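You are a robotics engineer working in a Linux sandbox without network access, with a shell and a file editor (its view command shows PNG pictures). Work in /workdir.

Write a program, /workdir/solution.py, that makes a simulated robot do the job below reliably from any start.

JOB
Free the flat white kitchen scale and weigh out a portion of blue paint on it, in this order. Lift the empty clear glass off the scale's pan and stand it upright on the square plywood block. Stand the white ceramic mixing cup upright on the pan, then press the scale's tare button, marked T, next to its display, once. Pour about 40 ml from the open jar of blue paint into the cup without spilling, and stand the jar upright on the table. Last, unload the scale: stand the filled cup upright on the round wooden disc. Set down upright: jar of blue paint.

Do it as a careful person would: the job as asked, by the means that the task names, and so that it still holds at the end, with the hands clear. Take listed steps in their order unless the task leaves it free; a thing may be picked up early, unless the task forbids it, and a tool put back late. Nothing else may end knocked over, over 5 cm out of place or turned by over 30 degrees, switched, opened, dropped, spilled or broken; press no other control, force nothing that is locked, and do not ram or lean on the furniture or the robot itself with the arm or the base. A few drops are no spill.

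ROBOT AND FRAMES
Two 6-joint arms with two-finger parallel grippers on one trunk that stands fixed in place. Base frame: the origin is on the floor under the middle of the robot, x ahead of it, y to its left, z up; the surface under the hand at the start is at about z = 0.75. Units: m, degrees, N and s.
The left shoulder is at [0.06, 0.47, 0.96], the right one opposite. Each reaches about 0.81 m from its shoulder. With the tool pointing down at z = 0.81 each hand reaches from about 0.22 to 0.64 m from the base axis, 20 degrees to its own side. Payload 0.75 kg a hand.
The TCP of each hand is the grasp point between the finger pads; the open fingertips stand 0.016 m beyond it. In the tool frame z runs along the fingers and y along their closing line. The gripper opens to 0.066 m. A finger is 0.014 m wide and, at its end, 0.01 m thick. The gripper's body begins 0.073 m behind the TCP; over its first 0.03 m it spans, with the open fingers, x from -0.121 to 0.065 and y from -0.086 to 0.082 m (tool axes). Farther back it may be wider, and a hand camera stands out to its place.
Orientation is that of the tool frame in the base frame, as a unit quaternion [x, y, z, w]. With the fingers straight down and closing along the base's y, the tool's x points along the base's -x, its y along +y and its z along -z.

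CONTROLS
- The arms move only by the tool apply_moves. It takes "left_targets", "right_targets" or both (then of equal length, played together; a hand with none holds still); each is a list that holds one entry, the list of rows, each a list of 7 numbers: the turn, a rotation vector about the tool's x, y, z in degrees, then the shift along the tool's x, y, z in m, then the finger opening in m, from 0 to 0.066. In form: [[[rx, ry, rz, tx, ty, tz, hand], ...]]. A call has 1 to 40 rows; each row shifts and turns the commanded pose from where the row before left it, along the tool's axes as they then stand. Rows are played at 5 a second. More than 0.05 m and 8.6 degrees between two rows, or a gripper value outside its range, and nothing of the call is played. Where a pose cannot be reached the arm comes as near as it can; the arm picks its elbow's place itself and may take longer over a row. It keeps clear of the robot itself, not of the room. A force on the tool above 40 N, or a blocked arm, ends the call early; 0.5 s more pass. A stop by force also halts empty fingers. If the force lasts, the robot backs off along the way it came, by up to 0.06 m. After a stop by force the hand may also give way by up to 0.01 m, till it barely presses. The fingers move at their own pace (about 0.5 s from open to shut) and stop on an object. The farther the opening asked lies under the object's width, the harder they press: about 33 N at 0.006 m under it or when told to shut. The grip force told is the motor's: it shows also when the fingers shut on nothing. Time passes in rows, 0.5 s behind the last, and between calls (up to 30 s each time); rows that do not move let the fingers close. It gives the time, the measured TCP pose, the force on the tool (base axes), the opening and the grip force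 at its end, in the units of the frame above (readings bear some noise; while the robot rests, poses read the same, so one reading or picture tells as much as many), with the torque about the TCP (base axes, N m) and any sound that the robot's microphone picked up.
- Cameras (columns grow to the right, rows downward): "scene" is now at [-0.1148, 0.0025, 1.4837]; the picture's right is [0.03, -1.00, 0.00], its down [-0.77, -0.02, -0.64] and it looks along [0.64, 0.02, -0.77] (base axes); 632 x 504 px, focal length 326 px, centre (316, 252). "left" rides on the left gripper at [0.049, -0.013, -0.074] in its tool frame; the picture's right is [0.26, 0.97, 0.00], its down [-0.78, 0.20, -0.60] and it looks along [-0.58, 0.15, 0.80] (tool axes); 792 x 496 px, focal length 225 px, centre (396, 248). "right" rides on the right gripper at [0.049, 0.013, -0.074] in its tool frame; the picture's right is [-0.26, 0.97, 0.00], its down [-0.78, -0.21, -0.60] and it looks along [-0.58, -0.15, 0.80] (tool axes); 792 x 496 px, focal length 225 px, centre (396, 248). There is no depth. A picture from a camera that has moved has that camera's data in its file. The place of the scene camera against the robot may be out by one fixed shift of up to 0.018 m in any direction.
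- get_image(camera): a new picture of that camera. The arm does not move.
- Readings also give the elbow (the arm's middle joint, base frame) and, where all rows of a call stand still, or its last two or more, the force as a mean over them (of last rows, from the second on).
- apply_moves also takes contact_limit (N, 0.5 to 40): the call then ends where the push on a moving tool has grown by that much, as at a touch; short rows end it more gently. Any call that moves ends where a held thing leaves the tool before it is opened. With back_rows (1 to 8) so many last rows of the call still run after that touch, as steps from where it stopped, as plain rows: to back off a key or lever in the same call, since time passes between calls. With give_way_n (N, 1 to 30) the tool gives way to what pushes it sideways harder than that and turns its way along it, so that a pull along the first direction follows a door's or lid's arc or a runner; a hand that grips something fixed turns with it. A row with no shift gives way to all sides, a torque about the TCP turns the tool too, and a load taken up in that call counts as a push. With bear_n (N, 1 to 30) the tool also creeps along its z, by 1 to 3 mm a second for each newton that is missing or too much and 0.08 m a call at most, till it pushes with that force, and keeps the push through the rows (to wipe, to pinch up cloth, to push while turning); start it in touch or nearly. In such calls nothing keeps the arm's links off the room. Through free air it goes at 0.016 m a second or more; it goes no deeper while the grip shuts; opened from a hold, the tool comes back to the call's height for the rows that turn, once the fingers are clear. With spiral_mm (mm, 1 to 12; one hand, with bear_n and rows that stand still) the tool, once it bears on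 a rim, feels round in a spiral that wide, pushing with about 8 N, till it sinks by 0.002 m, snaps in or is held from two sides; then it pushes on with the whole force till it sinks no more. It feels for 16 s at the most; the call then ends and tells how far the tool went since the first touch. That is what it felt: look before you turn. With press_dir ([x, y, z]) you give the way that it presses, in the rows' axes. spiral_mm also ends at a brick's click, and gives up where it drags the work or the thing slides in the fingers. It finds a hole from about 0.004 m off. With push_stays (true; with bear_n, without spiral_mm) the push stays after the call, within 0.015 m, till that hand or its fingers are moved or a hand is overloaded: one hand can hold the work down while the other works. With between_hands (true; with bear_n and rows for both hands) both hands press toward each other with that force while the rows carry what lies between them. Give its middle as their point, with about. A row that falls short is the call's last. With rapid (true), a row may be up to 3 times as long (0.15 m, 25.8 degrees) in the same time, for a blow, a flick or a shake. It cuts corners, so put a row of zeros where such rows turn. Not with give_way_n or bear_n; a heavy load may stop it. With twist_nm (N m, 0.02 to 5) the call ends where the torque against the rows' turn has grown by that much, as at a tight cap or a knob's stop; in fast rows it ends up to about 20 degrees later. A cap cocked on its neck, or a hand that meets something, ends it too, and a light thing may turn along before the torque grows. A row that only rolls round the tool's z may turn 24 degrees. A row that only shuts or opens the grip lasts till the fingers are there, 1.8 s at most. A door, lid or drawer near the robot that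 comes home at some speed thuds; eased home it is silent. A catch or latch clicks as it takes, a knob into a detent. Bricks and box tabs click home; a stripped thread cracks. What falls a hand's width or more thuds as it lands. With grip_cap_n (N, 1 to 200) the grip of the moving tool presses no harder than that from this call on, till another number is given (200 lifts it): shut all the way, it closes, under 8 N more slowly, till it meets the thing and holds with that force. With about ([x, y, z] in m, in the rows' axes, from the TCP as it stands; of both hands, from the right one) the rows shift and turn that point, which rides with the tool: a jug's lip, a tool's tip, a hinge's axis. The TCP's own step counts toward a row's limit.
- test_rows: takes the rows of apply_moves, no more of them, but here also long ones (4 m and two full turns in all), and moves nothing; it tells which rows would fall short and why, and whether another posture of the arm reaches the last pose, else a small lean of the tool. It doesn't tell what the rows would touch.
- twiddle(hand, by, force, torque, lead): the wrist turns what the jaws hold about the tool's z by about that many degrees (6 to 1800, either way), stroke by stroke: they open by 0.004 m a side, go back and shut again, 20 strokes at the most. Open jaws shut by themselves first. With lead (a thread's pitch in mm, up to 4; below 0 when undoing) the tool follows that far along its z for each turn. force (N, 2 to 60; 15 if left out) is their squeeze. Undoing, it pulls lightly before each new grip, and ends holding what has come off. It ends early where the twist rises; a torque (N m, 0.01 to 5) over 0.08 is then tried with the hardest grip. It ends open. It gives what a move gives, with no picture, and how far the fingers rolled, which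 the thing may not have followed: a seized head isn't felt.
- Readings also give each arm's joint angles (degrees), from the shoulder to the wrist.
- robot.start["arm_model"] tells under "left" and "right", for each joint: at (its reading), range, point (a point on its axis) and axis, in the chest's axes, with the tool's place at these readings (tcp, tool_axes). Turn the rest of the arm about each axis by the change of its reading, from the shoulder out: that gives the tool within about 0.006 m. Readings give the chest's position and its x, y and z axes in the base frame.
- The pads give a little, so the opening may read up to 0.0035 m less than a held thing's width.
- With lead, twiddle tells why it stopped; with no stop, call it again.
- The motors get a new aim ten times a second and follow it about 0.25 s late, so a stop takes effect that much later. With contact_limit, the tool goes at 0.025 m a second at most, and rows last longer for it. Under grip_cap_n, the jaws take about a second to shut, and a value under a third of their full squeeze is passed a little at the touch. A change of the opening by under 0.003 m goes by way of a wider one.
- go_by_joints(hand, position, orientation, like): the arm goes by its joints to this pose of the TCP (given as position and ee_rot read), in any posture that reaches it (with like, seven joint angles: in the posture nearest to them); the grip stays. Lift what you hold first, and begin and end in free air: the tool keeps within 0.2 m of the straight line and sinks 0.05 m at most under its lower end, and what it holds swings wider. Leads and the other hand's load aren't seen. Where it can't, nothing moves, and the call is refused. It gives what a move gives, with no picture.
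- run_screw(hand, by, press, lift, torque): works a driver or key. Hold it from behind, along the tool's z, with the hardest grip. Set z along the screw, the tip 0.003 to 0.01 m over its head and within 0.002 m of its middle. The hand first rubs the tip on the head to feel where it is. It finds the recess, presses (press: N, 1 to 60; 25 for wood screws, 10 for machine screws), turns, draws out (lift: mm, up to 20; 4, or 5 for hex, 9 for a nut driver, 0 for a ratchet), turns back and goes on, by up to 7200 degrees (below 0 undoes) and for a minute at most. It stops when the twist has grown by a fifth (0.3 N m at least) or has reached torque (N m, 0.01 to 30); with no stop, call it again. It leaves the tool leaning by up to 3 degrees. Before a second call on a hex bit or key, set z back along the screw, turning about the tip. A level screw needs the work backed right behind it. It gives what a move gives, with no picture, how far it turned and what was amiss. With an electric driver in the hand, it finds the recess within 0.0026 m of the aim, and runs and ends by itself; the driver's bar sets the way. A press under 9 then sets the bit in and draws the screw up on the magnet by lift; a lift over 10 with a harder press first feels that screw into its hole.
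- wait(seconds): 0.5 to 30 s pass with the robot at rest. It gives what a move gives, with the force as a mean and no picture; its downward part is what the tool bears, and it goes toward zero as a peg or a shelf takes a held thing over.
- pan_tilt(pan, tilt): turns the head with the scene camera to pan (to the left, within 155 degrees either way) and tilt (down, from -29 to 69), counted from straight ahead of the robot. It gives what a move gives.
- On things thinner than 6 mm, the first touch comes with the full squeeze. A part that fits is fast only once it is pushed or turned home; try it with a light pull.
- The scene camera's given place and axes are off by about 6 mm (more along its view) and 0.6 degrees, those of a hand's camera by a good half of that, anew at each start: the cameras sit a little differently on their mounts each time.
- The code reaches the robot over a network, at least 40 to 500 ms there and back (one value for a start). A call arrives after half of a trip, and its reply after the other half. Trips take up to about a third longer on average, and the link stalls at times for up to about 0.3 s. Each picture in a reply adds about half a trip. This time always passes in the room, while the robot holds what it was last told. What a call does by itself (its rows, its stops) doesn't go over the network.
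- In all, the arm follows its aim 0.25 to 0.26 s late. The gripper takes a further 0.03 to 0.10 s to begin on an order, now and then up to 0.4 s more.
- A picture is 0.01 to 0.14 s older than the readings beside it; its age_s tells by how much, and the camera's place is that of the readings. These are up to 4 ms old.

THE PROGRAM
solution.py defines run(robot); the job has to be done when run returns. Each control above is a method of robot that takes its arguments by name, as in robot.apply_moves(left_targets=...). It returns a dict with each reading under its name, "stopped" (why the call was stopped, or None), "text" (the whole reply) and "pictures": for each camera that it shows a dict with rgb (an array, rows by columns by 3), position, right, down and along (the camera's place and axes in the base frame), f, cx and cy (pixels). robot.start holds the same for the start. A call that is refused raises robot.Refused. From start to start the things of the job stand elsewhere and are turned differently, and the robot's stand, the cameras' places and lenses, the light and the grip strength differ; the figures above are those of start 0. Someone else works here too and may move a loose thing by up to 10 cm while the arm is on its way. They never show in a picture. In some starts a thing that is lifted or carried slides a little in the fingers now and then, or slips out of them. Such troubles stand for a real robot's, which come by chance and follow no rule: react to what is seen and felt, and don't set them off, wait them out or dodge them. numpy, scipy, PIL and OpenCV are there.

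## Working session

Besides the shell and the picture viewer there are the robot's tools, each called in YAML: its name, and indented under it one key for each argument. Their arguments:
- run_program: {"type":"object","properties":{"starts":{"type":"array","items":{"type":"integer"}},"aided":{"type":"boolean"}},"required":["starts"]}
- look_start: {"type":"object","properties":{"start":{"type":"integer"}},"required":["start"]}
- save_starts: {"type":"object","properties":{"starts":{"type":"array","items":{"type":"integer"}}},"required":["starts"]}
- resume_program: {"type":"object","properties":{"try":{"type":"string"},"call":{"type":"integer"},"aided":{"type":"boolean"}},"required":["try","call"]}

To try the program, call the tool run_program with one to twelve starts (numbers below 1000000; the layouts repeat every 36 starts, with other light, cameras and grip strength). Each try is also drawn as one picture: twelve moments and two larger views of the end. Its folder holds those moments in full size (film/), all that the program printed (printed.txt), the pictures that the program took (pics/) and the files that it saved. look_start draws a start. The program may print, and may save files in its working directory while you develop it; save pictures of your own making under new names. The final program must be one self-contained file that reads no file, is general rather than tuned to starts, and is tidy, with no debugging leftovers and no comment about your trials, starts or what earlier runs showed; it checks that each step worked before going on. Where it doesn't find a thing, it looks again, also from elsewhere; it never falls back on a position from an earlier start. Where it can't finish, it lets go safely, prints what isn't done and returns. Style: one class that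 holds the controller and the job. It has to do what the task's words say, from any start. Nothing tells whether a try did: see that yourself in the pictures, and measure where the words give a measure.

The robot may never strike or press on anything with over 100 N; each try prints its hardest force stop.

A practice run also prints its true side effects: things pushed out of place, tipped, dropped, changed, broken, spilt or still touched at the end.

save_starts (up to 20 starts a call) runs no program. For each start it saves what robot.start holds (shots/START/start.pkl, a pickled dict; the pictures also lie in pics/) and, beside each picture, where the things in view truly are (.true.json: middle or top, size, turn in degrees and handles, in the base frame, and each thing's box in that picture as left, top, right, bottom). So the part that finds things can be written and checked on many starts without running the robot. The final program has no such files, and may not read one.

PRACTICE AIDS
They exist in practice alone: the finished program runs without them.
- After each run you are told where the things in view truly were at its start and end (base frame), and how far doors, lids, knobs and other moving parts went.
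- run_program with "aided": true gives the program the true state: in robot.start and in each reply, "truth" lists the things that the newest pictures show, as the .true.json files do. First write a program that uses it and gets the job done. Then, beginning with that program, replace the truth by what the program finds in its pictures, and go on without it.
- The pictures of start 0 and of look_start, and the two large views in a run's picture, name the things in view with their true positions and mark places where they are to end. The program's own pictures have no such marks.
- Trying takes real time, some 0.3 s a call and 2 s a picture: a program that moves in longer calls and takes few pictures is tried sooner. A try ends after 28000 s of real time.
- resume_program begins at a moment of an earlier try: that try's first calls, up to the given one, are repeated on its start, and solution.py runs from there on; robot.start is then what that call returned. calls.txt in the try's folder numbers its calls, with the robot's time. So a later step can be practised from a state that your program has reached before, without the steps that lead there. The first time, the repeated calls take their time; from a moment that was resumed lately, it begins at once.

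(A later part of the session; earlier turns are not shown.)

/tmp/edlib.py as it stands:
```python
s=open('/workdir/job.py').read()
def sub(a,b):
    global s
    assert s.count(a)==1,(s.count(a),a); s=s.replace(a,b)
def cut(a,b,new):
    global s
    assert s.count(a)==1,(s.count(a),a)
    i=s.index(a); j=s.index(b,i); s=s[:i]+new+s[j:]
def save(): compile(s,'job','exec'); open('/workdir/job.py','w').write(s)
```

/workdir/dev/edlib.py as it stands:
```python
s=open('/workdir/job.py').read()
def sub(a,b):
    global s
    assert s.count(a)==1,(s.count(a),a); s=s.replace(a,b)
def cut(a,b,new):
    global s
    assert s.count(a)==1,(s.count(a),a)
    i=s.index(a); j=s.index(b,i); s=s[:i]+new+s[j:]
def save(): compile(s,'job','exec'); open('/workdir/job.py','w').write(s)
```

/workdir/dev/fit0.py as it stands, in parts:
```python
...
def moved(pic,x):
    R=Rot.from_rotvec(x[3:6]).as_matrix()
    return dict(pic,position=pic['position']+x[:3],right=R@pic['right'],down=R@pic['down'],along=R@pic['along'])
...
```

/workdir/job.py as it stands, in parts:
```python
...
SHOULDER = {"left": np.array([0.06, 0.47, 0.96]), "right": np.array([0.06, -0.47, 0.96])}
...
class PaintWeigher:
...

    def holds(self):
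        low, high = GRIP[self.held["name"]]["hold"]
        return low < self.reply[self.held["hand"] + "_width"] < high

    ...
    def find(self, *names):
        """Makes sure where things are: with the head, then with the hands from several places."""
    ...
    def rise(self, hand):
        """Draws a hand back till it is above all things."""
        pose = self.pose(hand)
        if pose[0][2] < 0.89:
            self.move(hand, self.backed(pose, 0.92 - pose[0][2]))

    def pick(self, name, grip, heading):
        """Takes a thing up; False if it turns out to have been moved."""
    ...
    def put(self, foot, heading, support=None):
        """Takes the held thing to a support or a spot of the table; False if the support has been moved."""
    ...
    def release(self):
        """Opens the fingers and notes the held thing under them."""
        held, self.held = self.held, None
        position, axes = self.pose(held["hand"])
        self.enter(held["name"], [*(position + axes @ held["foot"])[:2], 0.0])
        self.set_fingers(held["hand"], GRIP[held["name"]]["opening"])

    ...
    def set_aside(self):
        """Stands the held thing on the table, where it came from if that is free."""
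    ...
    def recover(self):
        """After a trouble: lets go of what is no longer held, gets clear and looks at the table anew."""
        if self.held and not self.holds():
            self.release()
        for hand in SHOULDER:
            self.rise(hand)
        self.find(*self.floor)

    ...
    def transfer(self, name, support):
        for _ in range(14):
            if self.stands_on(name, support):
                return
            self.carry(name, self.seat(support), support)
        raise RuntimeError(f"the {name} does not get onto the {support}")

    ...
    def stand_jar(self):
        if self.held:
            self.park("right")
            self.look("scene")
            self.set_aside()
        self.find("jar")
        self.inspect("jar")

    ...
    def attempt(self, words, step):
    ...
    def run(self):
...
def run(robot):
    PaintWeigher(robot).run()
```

```bash
cd /workdir; sed -n 760,1172p solution.py
```

```text
                if self.strain(hand, poses) < np.inf:
                    gap = self.clearance(self.gripper(pose, GRIP[name]["opening"]), ignore=[name])
                    skew = abs(lean) + abs(offset - (30 if (name, hand) == ("jar", "left") else 0))
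                    options.append((self.strain(hand, poses, gap) + 0.006 * skew, heading))
            cost, heading = min(options, key=lambda option: option[0])
            stances[grip] = cost + 0.3 * self.troubles[name, grip], heading
        return stances

    def vacant(self, name, spots):
        """The spots that lie on bare table, well clear of the other things."""
        radius, camera = SHAPE[name][2], self.camera(self.overview, self.state)
        patch = project(camera, spots[:, None] + (radius + 0.02) * np.vstack([ring(16), 0.6 * ring(8)]))
        bare = sample(camera["tint"][0], patch).min(axis=1) > 0.5
        bare &= sample(camera["rough"], patch, 0).mean(axis=1) < 0.1
        gaps = np.min([self.margin(other, spots) for other in self.floor if other != name], axis=0)
        return spots[bare & (gaps > radius + 0.03)]

    def plan(self, name, goal, wanted=None):
        """The next carry toward a goal: grip, heading to take the thing, and place and heading to set it down.

        Where no one grip serves both ends well, the thing is set down on the table in between.
        """
        here = {self.held["grip"]: (0.0, None)} if self.held else self.stances(name, self.place(name))
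        there = wanted or self.stances(name, goal)

        def carry(start, end):
            return min(((start[grip][0] + end.get(grip, (np.inf,))[0], grip) for grip in start))

        cost, grip = carry(here, there)
        routes = [(cost, (grip, here[grip][1], goal, there.get(grip, (np.inf, None))[1]))]
        if cost < 3.3 or (self.held and cost < np.inf):
            return routes[0][1]
        for spot in self.vacant(name, grid((0.28, 0.50), (-0.16, 0.13), 0.03)):
            via = self.stances(name, spot)
            cost, grip = carry(here, via)
            routes.append((cost + carry(via, there)[0] + 0.8, (grip, here[grip][1], spot, via[grip][1])))
        cost, route = min(routes, key=lambda option: option[0])
        if cost == np.inf:
            raise RuntimeError(f"no hand can carry the {name} where it is to go")
        return route

    def pouring(self, heading, lean, tilt):
        """The pose that holds the jar's lip over the cup at a tilt, with its wall clear of the cup's rim."""
        radius, height, angle = MOUTH["jar"], SHAPE["jar"][3], np.radians(max(tilt, 1))
        lip = self.place("cup", SHAPE["cup"][3] * UP) + 0.002 * turn(2, heading)[:, 0]
        lip[2] += 0.014 + max(0.0, min(height * np.cos(angle), (SHAPE["cup"][2] + 0.002) / np.tan(angle)))
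        lip_from_tcp = turn(2, heading) @ turn(1, tilt) @ [radius, 0, height - GRIP["jar"]["height"]]
        return lip - lip_from_tcp, attitude(heading, lean - tilt)

    def pouring_stances(self):
        """For each grip of the left hand, the cost and heading of its best way to pour into the cup."""
        return {("left", lean, 1): min(
            (self.strain("left", [self.pouring(heading, lean, tilt) for tilt in TILTS])
             + 0.004 * abs(heading) + 0.012 * (45 - lean), heading) for heading in range(-20, 31, 10))
            for lean in LEANS if lean >= 20}

    def display_posts(self, avoided):
        """Poses from which the right hand sees the display from several sides, clear of some points, best first."""
        corners, posts = self.place("scale", DISPLAY + rectangle(*DISPLAY_HALF, 2)[0]), {}
        lens = self.lens["right"]
        for heading, lean, azimuth, slant, distance in product(
                range(-15, 91, 15), (0, 12, 24, 36), (-130, -110, -90, -70), (25, 35, 45), (0.20, 0.24, 0.29)):
            axes = attitude(heading, lean)
            eye = corners.mean(axis=0) + distance * turn(2, azimuth) @ turn(1, slant) @ UP
            pose = eye - axes @ lens["position"], axes
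            pixels = project(lens, (corners - pose[0]) @ axes)
            if (np.abs(pixels - [396, 98]) < [300, 68]).all() and pose[0][2] > 0.875 and self.leeway("right", pose) > 5:
                points = self.gripper(pose, OPEN)
                if cdist(points, avoided).min() > 0.04 and self.clearance(points) > 0.035:
                    cost = distance / np.sqrt(np.cos(np.radians(slant))) - 1e-4 * self.leeway("right", pose)
                    if cost < posts.get((azimuth, slant), (np.inf,))[0]:
                        posts[azimuth, slant] = cost, pose
        return [pose for _, pose in sorted(posts.values(), key=lambda post: post[0])]

    # ---- Skills ----

    def visit(self, hand, point, wanted=(), least_lean=0):
        """Looks at a point on the table with a hand's camera; returns the names of the things seen."""
        poses = [self.lookout(hand, attitude(self.bearing(hand, point) * share, lean), point, 0.30)
                 for share in (0.5, 1.0) for lean in (0, 15, 30, 45) if lean >= least_lean]
        self.travel(hand, next((pose for pose in poses if self.leeway(hand, pose) > 8), poses[-1]))
        return self.look(hand, wanted, anywhere=True)["seen"]

    def find(self, *names):
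        """Makes sure where things are: with the head, then with the hands from several places."""
        self.clear_away()
        missing = set(names) - self.look("scene", names, anywhere=True)["seen"]
        if missing and self.held:
            self.set_aside()
            return self.find(*names)
        points = [self.place(name) for name in missing if name in self.floor]
        points += [self.seat("scale")] if "scale" in self.floor else []
        for point in points + [np.array([x, y, TABLE]) for y in (0.33, -0.12) for x in (0.24, 0.37, 0.50, 0.62)]:
            if missing:
                missing -= self.visit("left" if point[1] > 0 else "right", point, missing)
        if missing:
            raise RuntimeError(f"can't find the {' or the '.join(sorted(missing))}")

    def confirm(self, hand, name, tolerance=0.02):
        """Looks for a thing with a hand's camera, then from elsewhere. True if it is seen to have stayed put.

        The head's view is not exact enough to grasp or press by, but will do for setting down a load.
        """
        before, pose = self.place(name), self.pose(hand)
        for eye in (hand, "scene"):
            if name in self.look(eye, [name])["seen"]:
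                return np.linalg.norm(self.place(name) - before) < tolerance and (eye == hand or bool(self.held))
        self.rise(hand)
        self.find(name)
        if not self.held or np.linalg.norm(self.place(name) - before) > tolerance:
            return False
        self.travel(hand, pose)
        return True

    def rise(self, hand):
        """Draws a hand back till it is above all things."""
        pose = self.pose(hand)
        if pose[0][2] < 0.89:
            self.move(hand, self.backed(pose, 0.92 - pose[0][2]))

    def pick(self, name, grip, heading):
        """Takes a thing up; False if it turns out to have been moved."""
        hand, lean, side = grip

        def target():
            return self.grasp(name, self.place(name), heading, lean, side)

        self.opening[hand] = GRIP[name]["opening"]
        self.travel(hand, self.hover(hand, self.place(name), target()[1]))
        if not self.confirm(hand, name):
            return False
        self.settle(hand, self.backed(target(), 0.055), (0.005, 0.007))
        if not self.confirm(hand, name, 0.008):
            self.rise(hand)
            return False
        foot, pose = self.place(name), target()
        self.settle(hand, self.backed(pose, 0.044), (0.002, 0.006))
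        self.move(hand, self.backed(pose, 0.02))
        self.settle(hand, pose, (0.003, 0.003))
        self.set_fingers(hand, 0.0)
        self.held = dict(name=name, hand=hand, grip=grip, foot=(foot - pose[0]) @ pose[1], axes=pose[1].T,
                         origin=foot, hover=self.hover(hand, foot, pose[1]))
        del self.floor[name]
        if not self.holds():
            raise RuntimeError(f"the fingers missed the {name}")
        self.held["pattern"] = self.wall(np.zeros(1))[0]
        for goal, pace in ((pose[0] + 0.045 * UP, pose[1]), 0.3), (self.held["hover"], 0.4):
            self.move(hand, goal, pace)
            if self.needs_new_grip():
                self.set_down(foot, heading)
                return False
        return True

    def needs_new_grip(self):
        """Whether the held thing has slid and is to be taken anew, which is done a few times at most."""
        name = self.held["name"]
        if self.troubles[name, "slid"] >= 3 or not self.has_slid():
            return False
        print(f"The {name} has slid in the fingers and is taken anew.")
        self.troubles[name, "slid"] += 1
        return True

    def put(self, foot, heading, support=None):
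        """Takes the held thing to a support or a spot of the table; False if the support has been moved."""
        name, (hand, lean, side) = self.held["name"], self.held["grip"]
        self.travel(hand, self.hover(hand, foot, self.grasp(name, foot, heading, lean, side)[1]))
        if support and not self.confirm(hand, support):
            return False
        self.set_down(self.seat(support) if support else foot, heading)
        return True

    def set_down(self, foot, heading):
        """Lowers the held thing till it stands, lets go and looks at it."""
        name, (hand, lean, side) = self.held["name"], self.held["grip"]
        self.feel_down(hand, self.grasp(name, foot, heading, lean, side), 2.0, 0.008, 0.025 * self.has_slid())
        pose = self.pose(hand)
        self.release()
        self.move(hand, self.backed(pose, 0.045), 0.3)
        self.move(hand, self.hover(hand, foot, pose[1]))
        self.confirm(hand, name)

    def release(self):
        """Opens the fingers and notes the held thing under them."""
        held, self.held = self.held, None
        position, axes = self.pose(held["hand"])
        self.enter(held["name"], [*(position + axes @ held["foot"])[:2], 0.0])
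        self.set_fingers(held["hand"], GRIP[held["name"]]["opening"])

    def inspect(self, name):
        """Makes sure that a hand's camera has seen a vessel's rim; the head can't tell if it stands upright."""
        for lean in (0, 15, 30):
            if name in self.upright:
                return
            if self.held:
                self.set_aside()
            self.visit("left" if self.place(name)[1] > 0 else "right", self.place(name), [name], lean)
        if name not in self.upright:
            raise RuntimeError(f"the {name} is not seen to stand upright")

    def stands_on(self, name, support):
        """Whether a vessel stands upright and well within a support."""
        def within():
            return np.linalg.norm(self.place(name) - self.seat(support)) < ROOM[support]

        if name not in self.floor or not within():
            return False
        self.inspect(name)
        return within()

    def carry(self, name, goal, support=None, wanted=None):
        """Takes the next step toward a goal; True once the thing is held as wanted."""
        grip, take, spot, drop = self.plan(name, goal, wanted)
        if self.held and wanted and spot is goal:
            return True
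        self.troubles[name, grip] += 1
        if self.put(spot, drop, support if spot is goal else None) if self.held else self.pick(name, grip, take):
            self.troubles[name, grip] -= 1
        return False

    def set_aside(self):
        """Stands the held thing on the table, where it came from if that is free."""
        name, grip, origin = self.held["name"], self.held["grip"], self.held["origin"]
        spots = self.vacant(name, grid((0.25, 0.58), (-0.25, 0.42), 0.03))
        spots = sorted(spots, key=lambda spot: np.linalg.norm(spot - origin))
        if min(self.margin(other, origin) for other in self.floor) > SHAPE[name][2] + 0.03:
            spots.insert(0, origin)
        for spot in spots:
            cost, heading = self.stances(name, spot)[grip]
            if cost < 2.5:
                return self.put(spot, heading)
        raise RuntimeError(f"there is no free place for the {name}")

    def weight(self, hand, posts, least=0, most=199):
        """Reads the display. If glare hides it, or the reading is not as expected, it is read from other posts."""
        readings = []
        for post in [None, None, *posts[1:8], *posts[:1]]:
            if post:
                self.travel(hand, post, alone=False)
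            grams = self.read_display(self.look(hand))
            if grams is not None and (least <= grams <= most or (post and grams in readings)):
                return grams
            readings.append(grams)
            self.oriented.discard(hand)
        raise RuntimeError("the scale's display can't be read")

    def recover(self):
        """After a trouble: lets go of what is no longer held, gets clear and looks at the table anew."""
        if self.held and not self.holds():
            self.release()
        for hand in SHOULDER:
            self.rise(hand)
        self.find(*self.floor)

    # ---- The job ----

    def survey(self):
        """Calibrates the cameras and finds the things."""
        if not self.lens:
            for hand in SHOULDER:
                self.fit_mount(hand, self.view(hand))
        self.reply = self.robot.pan_tilt(pan=8, tilt=52)
        self.oriented.add("scene")
        self.find(*SHAPE)
        self.visit("right", (self.place("jar") + self.place("scale", DISPLAY)) / 2)
        self.visit("left", self.place("scale"))

    def transfer(self, name, support):
        for _ in range(14):
            if self.stands_on(name, support):
                return
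            self.carry(name, self.seat(support), support)
        raise RuntimeError(f"the {name} does not get onto the {support}")

    def tare(self):
        """Presses the button with the shut fingertips, and again only if the scale hasn't taken it."""
        self.transfer("cup", "scale")
        hand, options = "left", []
        button = self.place("scale", BUTTON)
        for lean, offset in product(range(0, 41, 8), range(-45, 46, 15)):
            axes = attitude(self.bearing(hand, button) + offset, lean)
            poses = [(button + 0.016 * UP, axes), self.lookout(hand, axes, self.place("scale", DISPLAY), 0.18)]
            gap = self.clearance(self.gripper(poses[0], 0.0), ignore=["scale"])
            options.append((self.strain(hand, poses, gap) + 0.01 * lean + 0.004 * abs(offset), poses[1]))
        posts = [post for cost, post in sorted(options, key=lambda option: option[0]) if cost < np.inf][::4]
        if not posts:
            raise RuntimeError("the tare button is out of reach")
        post, self.opening[hand] = posts[0], OPEN
        self.travel(hand, post)
        if not self.confirm(hand, "scale"):
            raise RuntimeError("the scale has been moved")
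        if not self.pressed or self.weight(hand, posts) > 1:
            tips = np.array([[0.009, 0.0, 0.016], [-0.0014, 0.0, 0.016]]) @ post[1].T
            tip = tips[tips[:, 2].argmin()] * 0.8 + tips.mean(axis=0) * 0.2
            self.settle(hand, (button - tip + 0.05 * UP, post[1]), (0.005, 0.007))
            if not self.confirm(hand, "scale"):
                raise RuntimeError("the scale has been moved")
            self.set_fingers(hand, 0.0)
            self.pressed = True
            pose = self.place("scale", BUTTON) - tip, post[1]
            self.feel_down(hand, pose, 4.5, 0.010)
            self.move(hand, (pose[0] + 0.04 * UP, pose[1]))
            self.opening[hand] = OPEN
            self.move(hand, post)
            if self.weight(hand, posts) > 1:
                raise RuntimeError("the scale does not show zero")

    def bring_jar(self):
        """Brings the jar over the cup, well held in the left hand; returns the heading and lean to pour with."""
        for _ in range(12):
            if not self.stands_on("cup", "scale"):
                if self.held and self.held["name"] == "jar":
                    self.set_aside()
                self.transfer("cup", "scale")
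            stances = self.pouring_stances()
            if not self.carry("jar", self.place("cup"), wanted=stances):
                continue
            lean, heading = self.held["grip"][1], stances[self.held["grip"]][1]
            self.travel("left", self.hover("left", self.place("cup", 0.04 * UP), attitude(heading, lean)))
            if self.confirm("left", "cup") and "cup" in self.upright:
                if not self.needs_new_grip():
                    return heading, lean
                self.set_aside()
        raise RuntimeError("the jar does not get over the cup")

    def pour(self):
        """Tips the jar a little at a time while the right hand's camera reads the display."""
        if self.poured >= PORTION_G - 5:
            return
        heading, lean = self.bring_jar()
        sweep = np.vstack([self.body("left", self.pouring(heading, lean, angle)) for angle in TILTS])
        posts, tilt = self.display_posts(sweep), 0.0
        if not posts:
            raise RuntimeError("the display can't be watched")

        def hold(angle, lift, pace):
            position, axes = self.pouring(heading, lean, angle)
            self.move("left", (position + lift * UP, axes), pace)

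        def weigh():
            self.poured = self.weight("right", posts, self.poured - 1, self.poured + 25)

        hold(0.0, 0.015, 0.5)
        self.opening["right"] = OPEN
        self.travel("right", posts[0], alone=False)
        weigh()
        try:
            while self.poured < PORTION_G - 4.5:
                tilt += 20.0 if tilt < 30 else np.clip((PORTION_G - self.poured - 3) / 8, 0.7, 3.0)
                if tilt > 95:
                    raise RuntimeError("the jar is empty")
                hold(tilt, 0.0, 0.6)
                if tilt > 30:
                    weigh()
        finally:
            for back in np.linspace(tilt, 0, 4)[1:]:
                hold(back, 0.015, 0.8)
        weigh()
        if self.poured < PORTION_G - 5:
            raise RuntimeError("the portion is short")

    def stand_jar(self):
        if self.held:
            self.park("right")
            self.look("scene")
            self.set_aside()
        self.find("jar")
        self.inspect("jar")

    def check(self):
        """With the hands clear, makes sure that the vessels stand where they are to end."""
        self.find("glass", "cup", "jar", "block", "disc")
        self.transfer("glass", "block")
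        self.transfer("cup", "disc")
        self.clear_away()

    def attempt(self, words, step):
        for again in range(6):
            try:
                if again:
                    self.recover()
                step()
                return True
            except (RuntimeError, self.robot.Refused) as trouble:
                print(f"Trouble ({words}): {trouble}")
        return False

    def give_up(self):
        """Leaves nothing in the hands and takes them clear."""
        self.recover()
        if self.held:
            self.set_aside()
        self.clear_away()

    def run(self):
        steps = [("find the things", self.survey),
                 ("stand the glass on the block", lambda: self.transfer("glass", "block")),
                 ("stand the cup on the pan", lambda: self.transfer("cup", "scale")),
                 ("tare the scale", self.tare),
                 ("pour the paint", self.pour),
                 ("stand the jar on the table", self.stand_jar),
                 ("stand the cup on the disc", lambda: self.transfer("cup", "disc")),
                 ("check the result", self.check)]
        while steps and self.attempt(*steps[0]):
            steps.pop(0)
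        if steps:
            self.attempt("let go", self.give_up)
            print("Not done: " + "; ".join(words for words, _ in steps))
        else:
            print(f"Done, with {self.poured} g of paint in the cup.")


def run(robot):
    PaintWeigher(robot).run()
```

```bash
cd /workdir; cp job.py dev/job_019pre.py; cat > /tmp/e.py <<'EOF'
exec(open('/workdir/dev/edlib.py').read())
sub('''    def holds(self):
''','''    def holds(self):
        """Whether the fingers are as far apart as the held thing is thick."""
''')
sub('''"""Takes a thing up; False if it turns out to have been moved."""''','''"""Takes a thing up; False if it turns out to have been moved, or slides and is put back."""''')
sub('''        if self.put(spot, drop, support if spot is goal else None) if self.held else self.pick(name, grip, take):
            self.troubles[name, grip] -= 1
''','''        smooth = self.put(spot, drop, support if spot is goal else None) if self.held else self.pick(name, grip, take)
        if smooth:
            self.troubles[name, grip] -= 1
''')
sub('''    def recover(self):
        """After a trouble: lets go of what is no longer held, gets clear and looks at the table anew."""
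        if self.held and not self.holds():
            self.release()
        for hand in SHOULDER:
            self.rise(hand)
        self.find(*self.floor)
''','''    def back_off(self):
        """After a trouble: lets go of what is no longer held and draws both hands back."""
        if self.held and not self.holds():
            self.release()
        for hand in SHOULDER:
            self.rise(hand)
''')
sub('''    def transfer(self, name, support):
''','''    def transfer(self, name, support):
        """Carries a vessel till it is seen to stand on a support."""
''')
sub('''    def stand_jar(self):
''','''    def stand_jar(self):
        """Stands the jar on the table and makes sure that it is upright."""
''')
sub('''    def attempt(self, words, step):
        for again in range(6):
            try:
                if again:
                    self.recover()
''','''    def attempt(self, words, step):
        """Does a step, and after a trouble looks at the table anew and tries again; True once it is done."""
        for again in range(6):
            try:
                if again:
                    self.back_off()
                    self.find(*self.floor)
''')
sub('''        self.recover()
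        if self.held:
            self.set_aside()
''','''        self.back_off()
        if self.held:
            self.set_aside()
''')
sub('''    def run(self):
        steps''','''    def run(self):
        """Does the steps in their order and tells how far it got."""
        steps''')
save()
EOF
python3 /tmp/e.py; grep -n recover job.py dev/wrap.py; awk 'length>120' job.py; cp job.py solution.py; python3 -c "import solution"; python3 -m pyflakes solution.py 2>&1 | head; diff dev/job_019pre.py job.py
```

```text
dev/wrap.py:66:for n in 'pick put set_down inspect find feel_down release tare pour set_aside recover check park visit'.split(): wrap(n)
python3.13: No module named pyflakes
659a660
>         """Whether the fingers are as far apart as the held thing is thick."""
881c882
<         """Takes a thing up; False if it turns out to have been moved."""
---
>         """Takes a thing up; False if it turns out to have been moved, or slides and is put back."""
975c976,977
<         if self.put(spot, drop, support if spot is goal else None) if self.held else self.pick(name, grip, take):
---
>         smooth = self.put(spot, drop, support if spot is goal else None) if self.held else self.pick(name, grip, take)
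>         if smooth:
1005,1006c1007,1008
<     def recover(self):
<         """After a trouble: lets go of what is no longer held, gets clear and looks at the table anew."""
---
>     def back_off(self):
>         """After a trouble: lets go of what is no longer held and draws both hands back."""
1011d1012
<         self.find(*self.floor)
1026a1028
>         """Carries a vessel till it is seen to stand on a support."""
1120a1123
>         """Stands the jar on the table and makes sure that it is upright."""
1135a1139
>         """Does a step, and after a trouble looks at the table anew and tries again; True once it is done."""
1139c1143,1144
<                     self.recover()
---
>                     self.back_off()
>                     self.find(*self.floor)
1148c1153
<         self.recover()
---
>         self.back_off()
1153a1159
>         """Does the steps in their order and tells how far it got."""
```

```bash
cd /workdir; sed -i 's/set_aside recover check/set_aside back_off check/' dev/wrap.py
```

```text
(no output)
```

run_program:
  starts: [200,201,202,203,204,205,206,207,208,209,210,211]

```text
start 200: the program ran to its end; ended at 410 s after 221 calls; force stops 0; side effects: none; picture: runs/019_start200/film.png
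truly, at the start (base frame, m): spare rinse glass middle [0.45, 0.168, 0.797], turned -90.0 degrees; plywood block middle [0.417, -0.226, 0.759], turned 173.0 degrees; mixing cup middle [0.334, 0.358, 0.776], turned 143.0 degrees; kitchen scale pan top [0.45, 0.168, 0.768], turned 0.0 degrees; kitchen scale tare button middle [0.505, 0.064, 0.769], slid to -0.0 (shut 0.0, open 0.002); jar of blue paint middle [0.438, -0.061, 0.781], turned -171.0 degrees; white table top [0.669, -0.412, 0.75], turned -90.0 degrees; wooden disc middle [0.475, 0.37, 0.754], turned -54.0 degrees; kitchen scale middle [0.45, 0.15, 0.759], turned 0.0 degrees
truly, at the end (base frame, m): spare rinse glass middle [0.42, -0.228, 0.797], turned -154.0 degrees; plywood block middle [0.418, -0.226, 0.759], turned 173.0 degrees; mixing cup middle [0.478, 0.367, 0.785], turned 149.0 degrees; kitchen scale pan top [0.45, 0.168, 0.768], turned 0.0 degrees; kitchen scale tare button middle [0.505, 0.064, 0.769], slid to -0.0 (shut 0.0, open 0.002); jar of blue paint middle [0.439, -0.06, 0.781], turned -161.0 degrees; white table top [0.669, -0.412, 0.75], turned -90.0 degrees; wooden disc middle [0.476, 0.37, 0.754], turned -54.0 degrees
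truly, parts that move: kitchen scale tare button slides from 0 (shut) to 2 (open) mm: -0 at the start, -0 to 2 on the way, -0 at the end; black turntable turns from 0 (shut) to 360 (open) degrees: -0 at the start, -0 to -0 on the way, -0 at the end
Done, with 54 g of paint in the cup.

start 201: the program ran to its end; ended at 326 s after 187 calls; force stops 0; side effects: none; picture: runs/019_start201/film.png
truly, at the start (base frame, m): spare rinse glass middle [0.4, 0.168, 0.797], turned -90.0 degrees; plywood block middle [0.283, -0.125, 0.759], turned 73.0 degrees; mixing cup middle [0.35, 0.356, 0.776], turned 6.0 degrees; kitchen scale pan top [0.4, 0.168, 0.768], turned 0.0 degrees; kitchen scale tare button middle [0.455, 0.064, 0.769], slid to -0.0 (shut 0.0, open 0.002); jar of blue paint middle [0.385, -0.004, 0.781], turned -1.0 degrees; white table top [0.619, -0.412, 0.75], turned -90.0 degrees; wooden disc middle [0.495, 0.438, 0.754], turned 57.0 degrees; kitchen scale middle [0.4, 0.15, 0.759], turned 0.0 degrees
truly, at the end (base frame, m): spare rinse glass middle [0.283, -0.132, 0.797], turned -94.0 degrees; plywood block middle [0.284, -0.128, 0.759], turned 73.0 degrees; mixing cup middle [0.499, 0.45, 0.785], turned 18.0 degrees; kitchen scale pan top [0.4, 0.168, 0.768], turned 0.0 degrees; jar of blue paint middle [0.372, -0.042, 0.781], turned 58.0 degrees; white table top [0.619, -0.412, 0.75], turned -90.0 degrees; wooden disc middle [0.495, 0.438, 0.754], turned 57.0 degrees
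truly, parts that move: kitchen scale tare button slides from 0 (shut) to 2 (open) mm: -0 at the start, -0 to 2 on the way, -0 at the end; black turntable turns from 0 (shut) to 360 (open) degrees: -0 at the start, -0 to -0 on the way, -0 at the end
Done, with 54 g of paint in the cup.

start 202: the program ran to its end; ended at 373 s after 195 calls; force stops 0; side effects: none; picture: runs/019_start202/film.png
truly, at the start (base frame, m): spare rinse glass middle [0.4, 0.168, 0.797], turned -90.0 degrees; plywood block middle [0.382, -0.164, 0.759], turned 56.0 degrees; mixing cup middle [0.26, 0.313, 0.776], turned 175.0 degrees; kitchen scale pan top [0.4, 0.168, 0.768], turned 0.0 degrees; kitchen scale tare button middle [0.455, 0.064, 0.769], slid to -0.0 (shut 0.0, open 0.002); jar of blue paint middle [0.45, -0.022, 0.781], turned -133.0 degrees; white table top [0.619, -0.412, 0.75], turned -90.0 degrees; wooden disc middle [0.624, 0.353, 0.754], turned 120.0 degrees; kitchen scale middle [0.4, 0.15, 0.759], turned 0.0 degrees; black turntable middle [0.686, -0.132, 0.813], turned to -0.0 degrees (shut 0.0, open 360.0)
truly, at the end (base frame, m): spare rinse glass middle [0.385, -0.166, 0.797], turned -51.0 degrees; plywood block middle [0.382, -0.165, 0.759], turned 56.0 degrees; mixing cup middle [0.628, 0.355, 0.785], turned -108.0 degrees; kitchen scale pan top [0.4, 0.168, 0.768], turned 0.0 degrees; jar of blue paint middle [0.451, -0.02, 0.781], turned -132.0 degrees; white table top [0.619, -0.412, 0.75], turned -90.0 degrees; wooden disc middle [0.626, 0.352, 0.754], turned 121.0 degrees
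truly, parts that move: kitchen scale tare button slides from 0 (shut) to 2 (open) mm: -0 at the start, -0 to 2 on the way, -0 at the end; black turntable turns from 0 (shut) to 360 (open) degrees: -0 at the start, -0 to -0 on the way, -0 at the end
Done, with 52 g of paint in the cup.

start 203: the program ran to its end; ended at 418 s after 220 calls; force stops 0; side effects: none; picture: runs/019_start203/film.png
truly, at the start (base frame, m): spare rinse glass middle [0.45, 0.218, 0.797], turned -90.0 degrees; plywood block middle [0.299, -0.208, 0.759], turned 135.0 degrees; mixing cup middle [0.314, 0.376, 0.776], turned -14.0 degrees; kitchen scale pan top [0.45, 0.218, 0.768], turned 0.0 degrees; kitchen scale tare button middle [0.505, 0.114, 0.769], slid to -0.0 (shut 0.0, open 0.002); jar of blue paint middle [0.523, 0.008, 0.781], turned 52.0 degrees; white table top [0.669, -0.362, 0.75], turned -90.0 degrees; wooden disc middle [0.532, 0.457, 0.754], turned 93.0 degrees; kitchen scale middle [0.45, 0.2, 0.759], turned 0.0 degrees
truly, at the end (base frame, m): spare rinse glass middle [0.301, -0.207, 0.797], turned -128.0 degrees; plywood block middle [0.3, -0.207, 0.759], turned 135.0 degrees; mixing cup middle [0.535, 0.455, 0.785], turned 3.0 degrees; kitchen scale pan top [0.45, 0.218, 0.768], turned 0.0 degrees; jar of blue paint middle [0.527, 0.008, 0.781], turned 53.0 degrees; white table top [0.669, -0.362, 0.75], turned -90.0 degrees; wooden disc middle [0.532, 0.457, 0.754], turned 93.0 degrees
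truly, parts that move: kitchen scale tare button slides from 0 (shut) to 2 (open) mm: -0 at the start, -0 to 2 on the way, -0 at the end; black turntable turns from 0 (shut) to 360 (open) degrees: -0 at the start, -0 to -0 on the way, -0 at the end
Done, with 53 g of paint in the cup.

start 204: the program ran to its end; ended at 365 s after 184 calls; force stops 0; side effects: none; picture: runs/019_start204/film.png
truly, at the start (base frame, m): spare rinse glass middle [0.4, 0.168, 0.797], turned -90.0 degrees; plywood block middle [0.352, -0.197, 0.759], turned 68.0 degrees; mixing cup middle [0.358, 0.405, 0.776], turned -149.0 degrees; kitchen scale pan top [0.4, 0.168, 0.768], turned 0.0 degrees; kitchen scale tare button middle [0.455, 0.064, 0.769], slid to -0.0 (shut 0.0, open 0.002); jar of blue paint middle [0.448, -0.04, 0.781], turned 179.0 degrees; white table top [0.619, -0.412, 0.75], turned -90.0 degrees; wooden disc middle [0.614, 0.337, 0.754], turned 23.0 degrees; kitchen scale middle [0.4, 0.15, 0.759], turned 0.0 degrees; black turntable middle [0.686, -0.132, 0.813], turned to -0.0 degrees (shut 0.0, open 360.0); rinse glass middle [0.635, -0.324, 0.779], turned -105.0 degrees
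truly, at the end (base frame, m): spare rinse glass middle [0.355, -0.197, 0.797], turned -159.0 degrees; plywood block middle [0.353, -0.197, 0.759], turned 68.0 degrees; mixing cup middle [0.623, 0.342, 0.785], turned -128.0 degrees; kitchen scale pan top [0.4, 0.168, 0.768], turned 0.0 degrees; jar of blue paint middle [0.451, -0.04, 0.781], turned 178.0 degrees; white table top [0.619, -0.412, 0.75], turned -90.0 degrees; wooden disc middle [0.617, 0.336, 0.754], turned 23.0 degrees
truly, parts that move: kitchen scale tare button slides from 0 (shut) to 2 (open) mm: -0 at the start, -0 to 2 on the way, -0 at the end; black turntable turns from 0 (shut) to 360 (open) degrees: -0 at the start, -0 to -0 on the way, -0 at the end
Done, with 51 g of paint in the cup.

start 205: the program ran to its end; ended at 410 s after 219 calls; force stops 0; side effects: none; picture: runs/019_start205/film.png
truly, at the start (base frame, m): spare rinse glass middle [0.4, 0.168, 0.797], turned -90.0 degrees; plywood block middle [0.289, -0.297, 0.759], turned 66.0 degrees; mixing cup middle [0.364, 0.401, 0.776], turned -174.0 degrees; kitchen scale pan top [0.4, 0.168, 0.768], turned 0.0 degrees; kitchen scale tare button middle [0.455, 0.064, 0.769], slid to -0.0 (shut 0.0, open 0.002); jar of blue paint middle [0.286, -0.116, 0.781], turned 96.0 degrees; white table top [0.619, -0.412, 0.75], turned -90.0 degrees; wooden disc middle [0.583, 0.298, 0.754], turned -119.0 degrees; kitchen scale middle [0.4, 0.15, 0.759], turned 0.0 degrees; black turntable middle [0.686, -0.132, 0.813], turned to -0.0 degrees (shut 0.0, open 360.0); rinse glass middle [0.635, -0.324, 0.779], turned -105.0 degrees
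truly, at the end (base frame, m): spare rinse glass middle [0.291, -0.298, 0.797], turned -164.0 degrees; plywood block middle [0.29, -0.296, 0.759], turned 66.0 degrees; mixing cup middle [0.586, 0.293, 0.785], turned -180.0 degrees; kitchen scale pan top [0.4, 0.168, 0.768], turned 0.0 degrees; jar of blue paint middle [0.291, -0.114, 0.781], turned 97.0 degrees; white table top [0.619, -0.412, 0.75], turned -90.0 degrees; wooden disc middle [0.584, 0.298, 0.754], turned -119.0 degrees; rinse glass middle [0.635, -0.324, 0.779], turned -105.0 degrees
truly, parts that move: kitchen scale tare button slides from 0 (shut) to 2 (open) mm: -0 at the start, -0 to 2 on the way, -0 at the end; black turntable turns from 0 (shut) to 360 (open) degrees: -0 at the start, -0 to -0 on the way, -0 at the end
Done, with 53 g of paint in the cup.

start 206: the program ran to its end; ended at 409 s after 216 calls; force stops 0; side effects: none; picture: runs/019_start206/film.png
truly, at the start (base frame, m): spare rinse glass middle [0.45, 0.218, 0.797], turned -90.0 degrees; plywood block middle [0.383, -0.063, 0.759], turned 17.0 degrees; mixing cup middle [0.272, 0.425, 0.776], turned 149.0 degrees; kitchen scale pan top [0.45, 0.218, 0.768], turned 0.0 degrees; kitchen scale tare button middle [0.505, 0.114, 0.769], slid to -0.0 (shut 0.0, open 0.002); jar of blue paint middle [0.498, -0.073, 0.781], turned 97.0 degrees; white table top [0.669, -0.362, 0.75], turned -90.0 degrees; wooden disc middle [0.62, 0.451, 0.754], turned 128.0 degrees; kitchen scale middle [0.45, 0.2, 0.759], turned 0.0 degrees
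truly, at the end (base frame, m): spare rinse glass middle [0.384, -0.065, 0.797], turned -114.0 degrees; plywood block middle [0.384, -0.065, 0.759], turned 17.0 degrees; mixing cup middle [0.628, 0.447, 0.785], turned 147.0 degrees; kitchen scale pan top [0.45, 0.218, 0.768], turned 0.0 degrees; jar of blue paint middle [0.487, -0.014, 0.781], turned 107.0 degrees; white table top [0.669, -0.362, 0.75], turned -90.0 degrees; wooden disc middle [0.622, 0.451, 0.754], turned 128.0 degrees
truly, parts that move: kitchen scale tare button slides from 0 (shut) to 2 (open) mm: -0 at the start, -0 to 2 on the way, -0 at the end; black turntable turns from 0 (shut) to 360 (open) degrees: -0 at the start, -0 to -0 on the way, -0 at the end
The jar has slid in the fingers and is taken anew.
Done, with 53 g of paint in the cup.

start 207: the program ran to its end; ended at 406 s after 229 calls; force stops 0; side effects: none; picture: runs/019_start207/film.png
truly, at the start (base frame, m): spare rinse glass middle [0.45, 0.168, 0.797], turned -90.0 degrees; plywood block middle [0.356, -0.226, 0.759], turned 167.0 degrees; mixing cup middle [0.326, 0.384, 0.776], turned -84.0 degrees; kitchen scale pan top [0.45, 0.168, 0.768], turned 0.0 degrees; kitchen scale tare button middle [0.505, 0.064, 0.769], slid to -0.0 (shut 0.0, open 0.002); jar of blue paint middle [0.408, -0.011, 0.781], turned -126.0 degrees; white table top [0.669, -0.412, 0.75], turned -90.0 degrees; wooden disc middle [0.593, 0.405, 0.754], turned 5.0 degrees; kitchen scale middle [0.45, 0.15, 0.759], turned 0.0 degrees; black turntable middle [0.736, -0.132, 0.813], turned to -0.0 degrees (shut 0.0, open 360.0)
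truly, at the end (base frame, m): spare rinse glass middle [0.356, -0.227, 0.797], turned -125.0 degrees; plywood block middle [0.357, -0.225, 0.759], turned 167.0 degrees; mixing cup middle [0.597, 0.402, 0.785], turned -69.0 degrees; kitchen scale pan top [0.45, 0.168, 0.768], turned 0.0 degrees; jar of blue paint middle [0.397, -0.037, 0.781], turned -103.0 degrees; white table top [0.669, -0.412, 0.75], turned -90.0 degrees; wooden disc middle [0.595, 0.405, 0.754], turned 5.0 degrees
truly, parts that move: kitchen scale tare button slides from 0 (shut) to 2 (open) mm: -0 at the start, -0 to 2 on the way, -0 at the end; black turntable turns from 0 (shut) to 360 (open) degrees: -0 at the start, -0 to -0 on the way, -0 at the end
Trouble (pour the paint): the left hand was stopped (stopped in row 9 (left hand): the held thing left the tool; the commanded pose is now the measured one)
Done, with 53 g of paint in the cup.

start 208: the program ran to its end; ended at 352 s after 196 calls; force stops 0; side effects: none; picture: runs/019_start208/film.png
truly, at the start (base frame, m): spare rinse glass middle [0.35, 0.118, 0.797], turned -90.0 degrees; plywood block middle [0.329, -0.22, 0.759], turned -140.0 degrees; mixing cup middle [0.264, 0.362, 0.776], turned 16.0 degrees; kitchen scale pan top [0.35, 0.118, 0.768], turned 0.0 degrees; kitchen scale tare button middle [0.405, 0.014, 0.769], slid to -0.0 (shut 0.0, open 0.002); jar of blue paint middle [0.428, -0.077, 0.781], turned -74.0 degrees; white table top [0.569, -0.462, 0.75], turned -90.0 degrees; wooden disc middle [0.428, 0.378, 0.754], turned 53.0 degrees; kitchen scale middle [0.35, 0.1, 0.759], turned 0.0 degrees; black turntable middle [0.636, -0.182, 0.813], turned to -0.0 degrees (shut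 0.0, open 360.0); rinse glass middle [0.585, -0.374, 0.779], turned -105.0 degrees
truly, at the end (base frame, m): spare rinse glass middle [0.332, -0.221, 0.797], turned -160.0 degrees; plywood block middle [0.33, -0.22, 0.759], turned -140.0 degrees; mixing cup middle [0.431, 0.376, 0.785], turned 99.0 degrees; kitchen scale pan top [0.344, 0.123, 0.768], turned -1.0 degrees; jar of blue paint middle [0.429, -0.077, 0.781], turned -71.0 degrees; white table top [0.569, -0.462, 0.75], turned -90.0 degrees; wooden disc middle [0.429, 0.378, 0.754], turned 53.0 degrees; rinse glass middle [0.585, -0.374, 0.779], turned -105.0 degrees
truly, parts that move: kitchen scale tare button slides from 0 (shut) to 2 (open) mm: -0 at the start, -0 to 2 on the way, -0 at the end; black turntable turns from 0 (shut) to 360 (open) degrees: -0 at the start, -0 to -0 on the way, -0 at the end
Done, with 54 g of paint in the cup.

start 209: the program ran to its end; ended at 326 s after 181 calls; force stops 0; side effects: none; picture: runs/019_start209/film.png
truly, at the start (base frame, m): spare rinse glass middle [0.45, 0.218, 0.797], turned -90.0 degrees; plywood block middle [0.281, -0.08, 0.759], turned 16.0 degrees; mixing cup middle [0.311, 0.419, 0.776], turned -42.0 degrees; kitchen scale pan top [0.45, 0.218, 0.768], turned 0.0 degrees; kitchen scale tare button middle [0.505, 0.114, 0.769], slid to -0.0 (shut 0.0, open 0.002); jar of blue paint middle [0.439, -0.095, 0.781], turned -132.0 degrees; white table top [0.669, -0.362, 0.75], turned -90.0 degrees; wooden disc middle [0.692, 0.383, 0.754], turned -2.0 degrees; kitchen scale middle [0.45, 0.2, 0.759], turned 0.0 degrees; black turntable middle [0.736, -0.082, 0.813], turned to -0.0 degrees (shut 0.0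, open 360.0)
truly, at the end (base frame, m): spare rinse glass middle [0.281, -0.082, 0.797], turned -150.0 degrees; plywood block middle [0.281, -0.081, 0.759], turned 16.0 degrees; mixing cup middle [0.696, 0.386, 0.785], turned -14.0 degrees; kitchen scale pan top [0.45, 0.218, 0.768], turned 0.0 degrees; jar of blue paint middle [0.44, -0.095, 0.781], turned -143.0 degrees; white table top [0.669, -0.362, 0.75], turned -90.0 degrees; wooden disc middle [0.694, 0.382, 0.754], turned -2.0 degrees
truly, parts that move: kitchen scale tare button slides from 0 (shut) to 2 (open) mm: -0 at the start, -0 to 2 on the way, -0 at the end; black turntable turns from 0 (shut) to 360 (open) degrees: -0 at the start, -0 to -0 on the way, -0 at the end
Done, with 52 g of paint in the cup.

start 210: the program ran to its end; ended at 452 s after 226 calls; force stops 0; side effects: none; picture: runs/019_start210/film.png
truly, at the start (base frame, m): spare rinse glass middle [0.4, 0.218, 0.797], turned -90.0 degrees; plywood block middle [0.457, -0.195, 0.759], turned 171.0 degrees; mixing cup middle [0.298, 0.408, 0.776], turned -7.0 degrees; kitchen scale pan top [0.4, 0.218, 0.768], turned 0.0 degrees; kitchen scale tare button middle [0.455, 0.114, 0.769], slid to -0.0 (shut 0.0, open 0.002); jar of blue paint middle [0.3, 0.013, 0.781], turned -117.0 degrees; white table top [0.619, -0.362, 0.75], turned -90.0 degrees; wooden disc middle [0.64, 0.394, 0.754], turned 40.0 degrees; kitchen scale middle [0.4, 0.2, 0.759], turned 0.0 degrees
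truly, at the end (base frame, m): spare rinse glass middle [0.461, -0.195, 0.797], turned -64.0 degrees; plywood block middle [0.458, -0.194, 0.759], turned 171.0 degrees; mixing cup middle [0.645, 0.39, 0.785], turned -2.0 degrees; kitchen scale pan top [0.4, 0.218, 0.768], turned 0.0 degrees; jar of blue paint middle [0.301, 0.011, 0.781], turned -117.0 degrees; white table top [0.619, -0.362, 0.75], turned -90.0 degrees; wooden disc middle [0.642, 0.394, 0.754], turned 40.0 degrees
truly, parts that move: kitchen scale tare button slides from 0 (shut) to 2 (open) mm: -0 at the start, -0 to 2 on the way, -0 at the end; black turntable turns from 0 (shut) to 360 (open) degrees: -0 at the start, -0 to -0 on the way, -0 at the end
Done, with 52 g of paint in the cup.

start 211: the program ran to its end; ended at 350 s after 185 calls; force stops 0; side effects: none; picture: runs/019_start211/film.png
truly, at the start (base frame, m): spare rinse glass middle [0.45, 0.218, 0.797], turned -90.0 degrees; plywood block middle [0.25, -0.114, 0.759], turned 94.0 degrees; mixing cup middle [0.355, 0.376, 0.776], turned 24.0 degrees; kitchen scale pan top [0.45, 0.218, 0.768], turned 0.0 degrees; kitchen scale tare button middle [0.505, 0.114, 0.769], slid to -0.0 (shut 0.0, open 0.002); jar of blue paint middle [0.517, -0.069, 0.781], turned -25.0 degrees; white table top [0.669, -0.362, 0.75], turned -90.0 degrees; wooden disc middle [0.625, 0.357, 0.754], turned 162.0 degrees; kitchen scale middle [0.45, 0.2, 0.759], turned 0.0 degrees
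truly, at the end (base frame, m): spare rinse glass middle [0.251, -0.116, 0.797], turned -165.0 degrees; plywood block middle [0.25, -0.114, 0.759], turned 94.0 degrees; mixing cup middle [0.633, 0.361, 0.785], turned 54.0 degrees; kitchen scale pan top [0.45, 0.218, 0.768], turned 0.0 degrees; jar of blue paint middle [0.521, -0.067, 0.781], turned -25.0 degrees; white table top [0.669, -0.362, 0.75], turned -90.0 degrees; wooden disc middle [0.627, 0.356, 0.754], turned 162.0 degrees
truly, parts that move: kitchen scale tare button slides from 0 (shut) to 2 (open) mm: -0 at the start, -0 to 2 on the way, -0 at the end; black turntable turns from 0 (shut) to 360 (open) degrees: -0 at the start, -0 to -0 on the way, -0 at the end
Done, with 52 g of paint in the cup.
```

View /workdir/runs/019_start207/film.png

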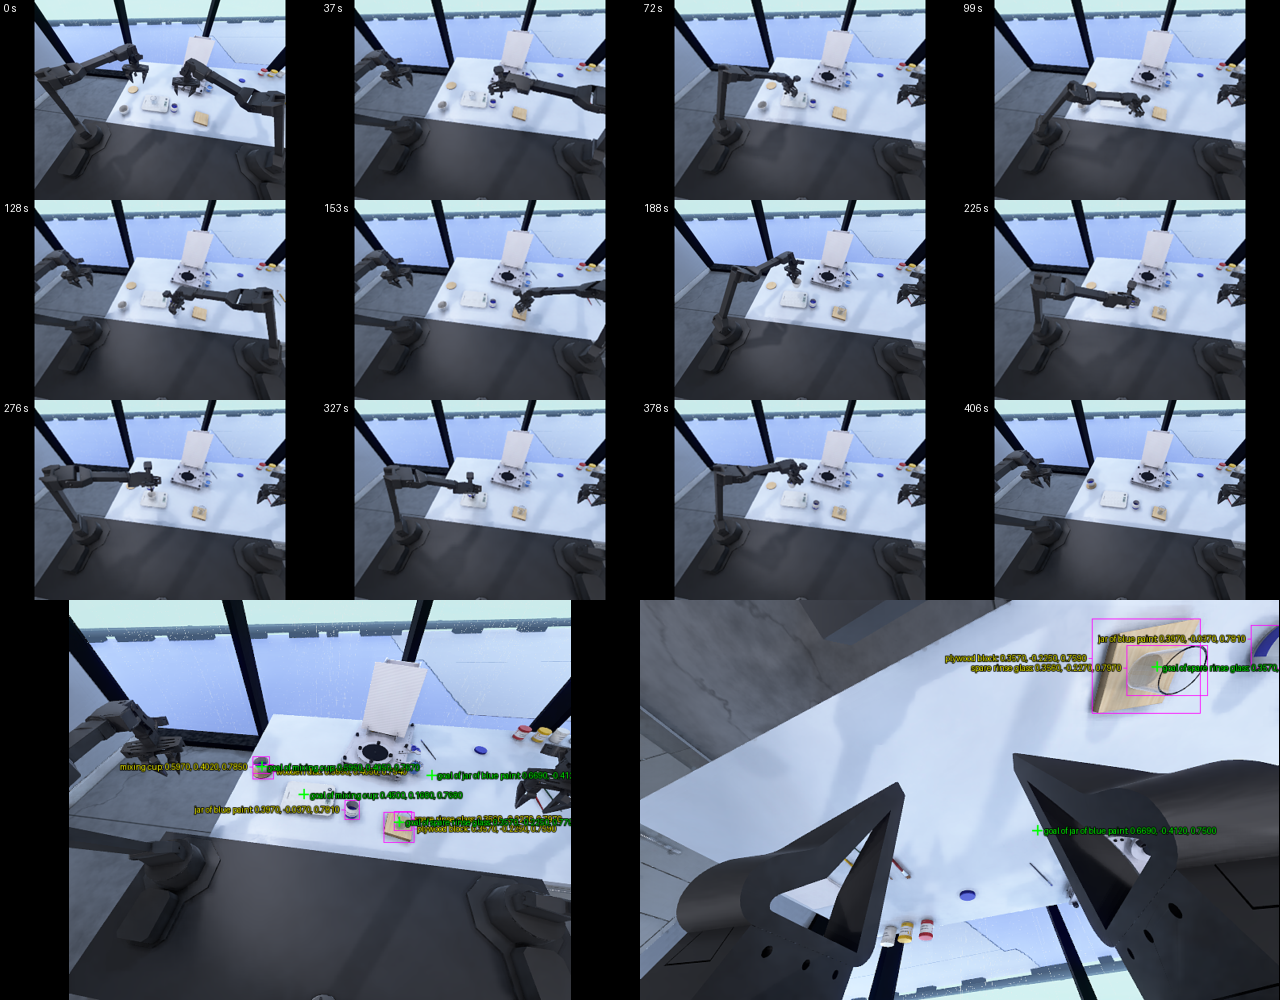

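```bash
cd /workdir; cp job.py dev/job_019.py; ls runs/019_start207 runs/019_start207/film; head -c 1500 runs/019_start207/calls.txt; echo; grep -n -i "stop\|left the\|thud\|sound" runs/019_start207/calls.txt | cut -c1-300
```

```text
runs/019_start207:
calls.txt
film
film.png
pics
printed.txt
solution.py

runs/019_start207/film:
00_0s.png
01_37s.png
02_72s.png
03_99s.png
04_128s.png
05_153s.png
06_188s.png
07_225s.png
08_276s.png
09_327s.png
10_378s.png
11_406s.png
1 0.1 s get_image
2 0.7 s get_image
3 2.3 s pan_tilt
4 7.5 s apply_moves
5 11.1 s apply_moves
6 11.2 s get_image
7 37.2 s apply_moves
8 37.3 s get_image
9 44.9 s apply_moves
10 50.1 s apply_moves
11 50.2 s get_image
12 65.8 s apply_moves
13 65.8 s get_image
14 68.6 s apply_moves
15 68.7 s get_image
16 70.7 s apply_moves
17 71.9 s apply_moves
18 73.1 s apply_moves
19 74.2 s apply_moves
20 74.4 s get_image
21 76.5 s apply_moves
22 76.6 s get_image
23 79.3 s apply_moves
24 79.4 s get_image
25 94.1 s apply_moves
26 94.2 s get_image
27 96.9 s apply_moves
28 98.1 s apply_moves
29 99.2 s apply_moves
30 100.4 s apply_moves
31 101.6 s apply_moves
32 102.8 s apply_moves
33 103.9 s apply_moves
34 105.1 s apply_moves
35 106.3 s apply_moves
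36 108.4 s apply_moves
37 110.6 s apply_moves
38 110.7 s get_image
39 119.2 s apply_moves
40 125.2 s apply_moves
41 125.2 s get_image
42 128.2 s apply_moves
43 128.2 s get_image
44 129.8 s apply_moves
45 130.8 s apply_moves
46 132.0 s apply_moves
47 133.2 s apply_moves
48 134.3 s apply_moves
49 134.4 s get_image
50 136.6 s apply_moves
51 136.7 s get_image
52 139.4 s apply_moves
53 139.5 s get_image
54 143.5 s apply_moves
55 143.6 s get_image
56 144.1 s get_image
57 146.9 s apply_moves
58 148.0 s apply_moves
59 149.2 s apply_moves
60 150.4 s apply_moves
61 151.6 s apply_moves
62 152.7 s apply_moves
63 153.9 s apply_moves
64 155.1 s apply_moves
65 157.1 s apply_moves
66 159.1 s apply_moves
67 161.3 s apply_moves
68 161.3 s get_image
69 166.6 s apply_move
```

```bash
cd /workdir; ls runs/019_start207/pics | tr '\n' ' ' | cut -c1-3000; cat > dev/ends.py <<'EOF'
import sys,glob
from PIL import Image, ImageDraw
runs=sorted(glob.glob(f'/workdir/runs/{sys.argv[1]}_start*'))
W,H=420,260
im=Image.new('RGB',(W*3,H*((len(runs)+2)//3)))
for i,r in enumerate(runs):
    p=sorted(glob.glob(r+'/film/*.png'))[-1]
    a=Image.open(p).convert('RGB'); s=a.size[0]/632
    a=a.crop([int(v*s) for v in (190,160,470,333)]).resize((W,H),Image.LANCZOS)
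    ImageDraw.Draw(a).text((4,4),r.split('/')[-1],fill=(255,0,0))
    im.paste(a,((i%3)*W,(i//3)*H))
im.save('/tmp/ends.png')
EOF
python3 dev/ends.py 019
```

```text
000_left.json 000_left.png 000_right.json 000_right.png 000_scene.json 000_scene.png 001_left.json 001_left.png 002_right.json 002_right.png 007_scene.json 007_scene.png 010_right.json 010_right.png 015_left.json 015_left.png 018_left.json 018_left.png 020_left.json 020_left.png 026_left.json 026_left.png 028_left.json 028_left.png 031_left.json 031_left.png 034_left.json 034_left.png 048_left.json 048_left.png 053_right.json 053_right.png 056_right.json 056_right.png 062_right.json 062_right.png 065_right.json 065_right.png 067_right.json 067_right.png 069_right.json 069_right.png 070_right.json 070_right.png 085_right.json 085_right.png 088_left.json 088_left.png 091_left.json 091_left.png 096_left.json 096_left.png 098_left.json 098_left.png 101_left.json 101_left.png 103_left.json 103_left.png 104_scene.json 104_scene.png 105_left.json 105_left.png 116_left.json 116_left.png 118_left.json 118_left.png 120_left.json 120_left.png 132_left.json 132_left.png 135_left.json 135_left.png 137_left.json 137_left.png 142_left.json 142_left.png 144_left.json 144_left.png 149_scene.json 149_scene.png 151_left.json 151_left.png 153_left.json 153_left.png 161_left.json 161_left.png 163_left.json 163_left.png 165_left.json 165_left.png 168_left.json 168_left.png 169_left.json 169_left.png 172_right.json 172_right.png 176_right.json 176_right.png 178_right.json 178_right.png 180_right.json 180_right.png 182_right.json 182_right.png 184_right.json 184_right.png 186_right.json 186_right.png 188_right.json 188_right.png 190_right.json 190_right.png 192_right.json 192_right.png 195_right.json 195_right.png 197_right.json 197_right.png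 199_right.json 199_right.png 201_right.json 201_right.png 205_right.json 205_right.png 208_scene.json 208_scene.png 210_left.json 210_left.png 224_left.json 224_left.png 226_scene.json 226_scene.png 228_left.json 228_left.png 230_left.json 230_left.png 236_left.json 236_left.png 238_left.json 238_left.png 241_left.json 241_left.png 243_left.json 243_left.png 244_left.json 244_left.png 258_left.json 258_left.png 260_scene.json 260_scene.png 
```

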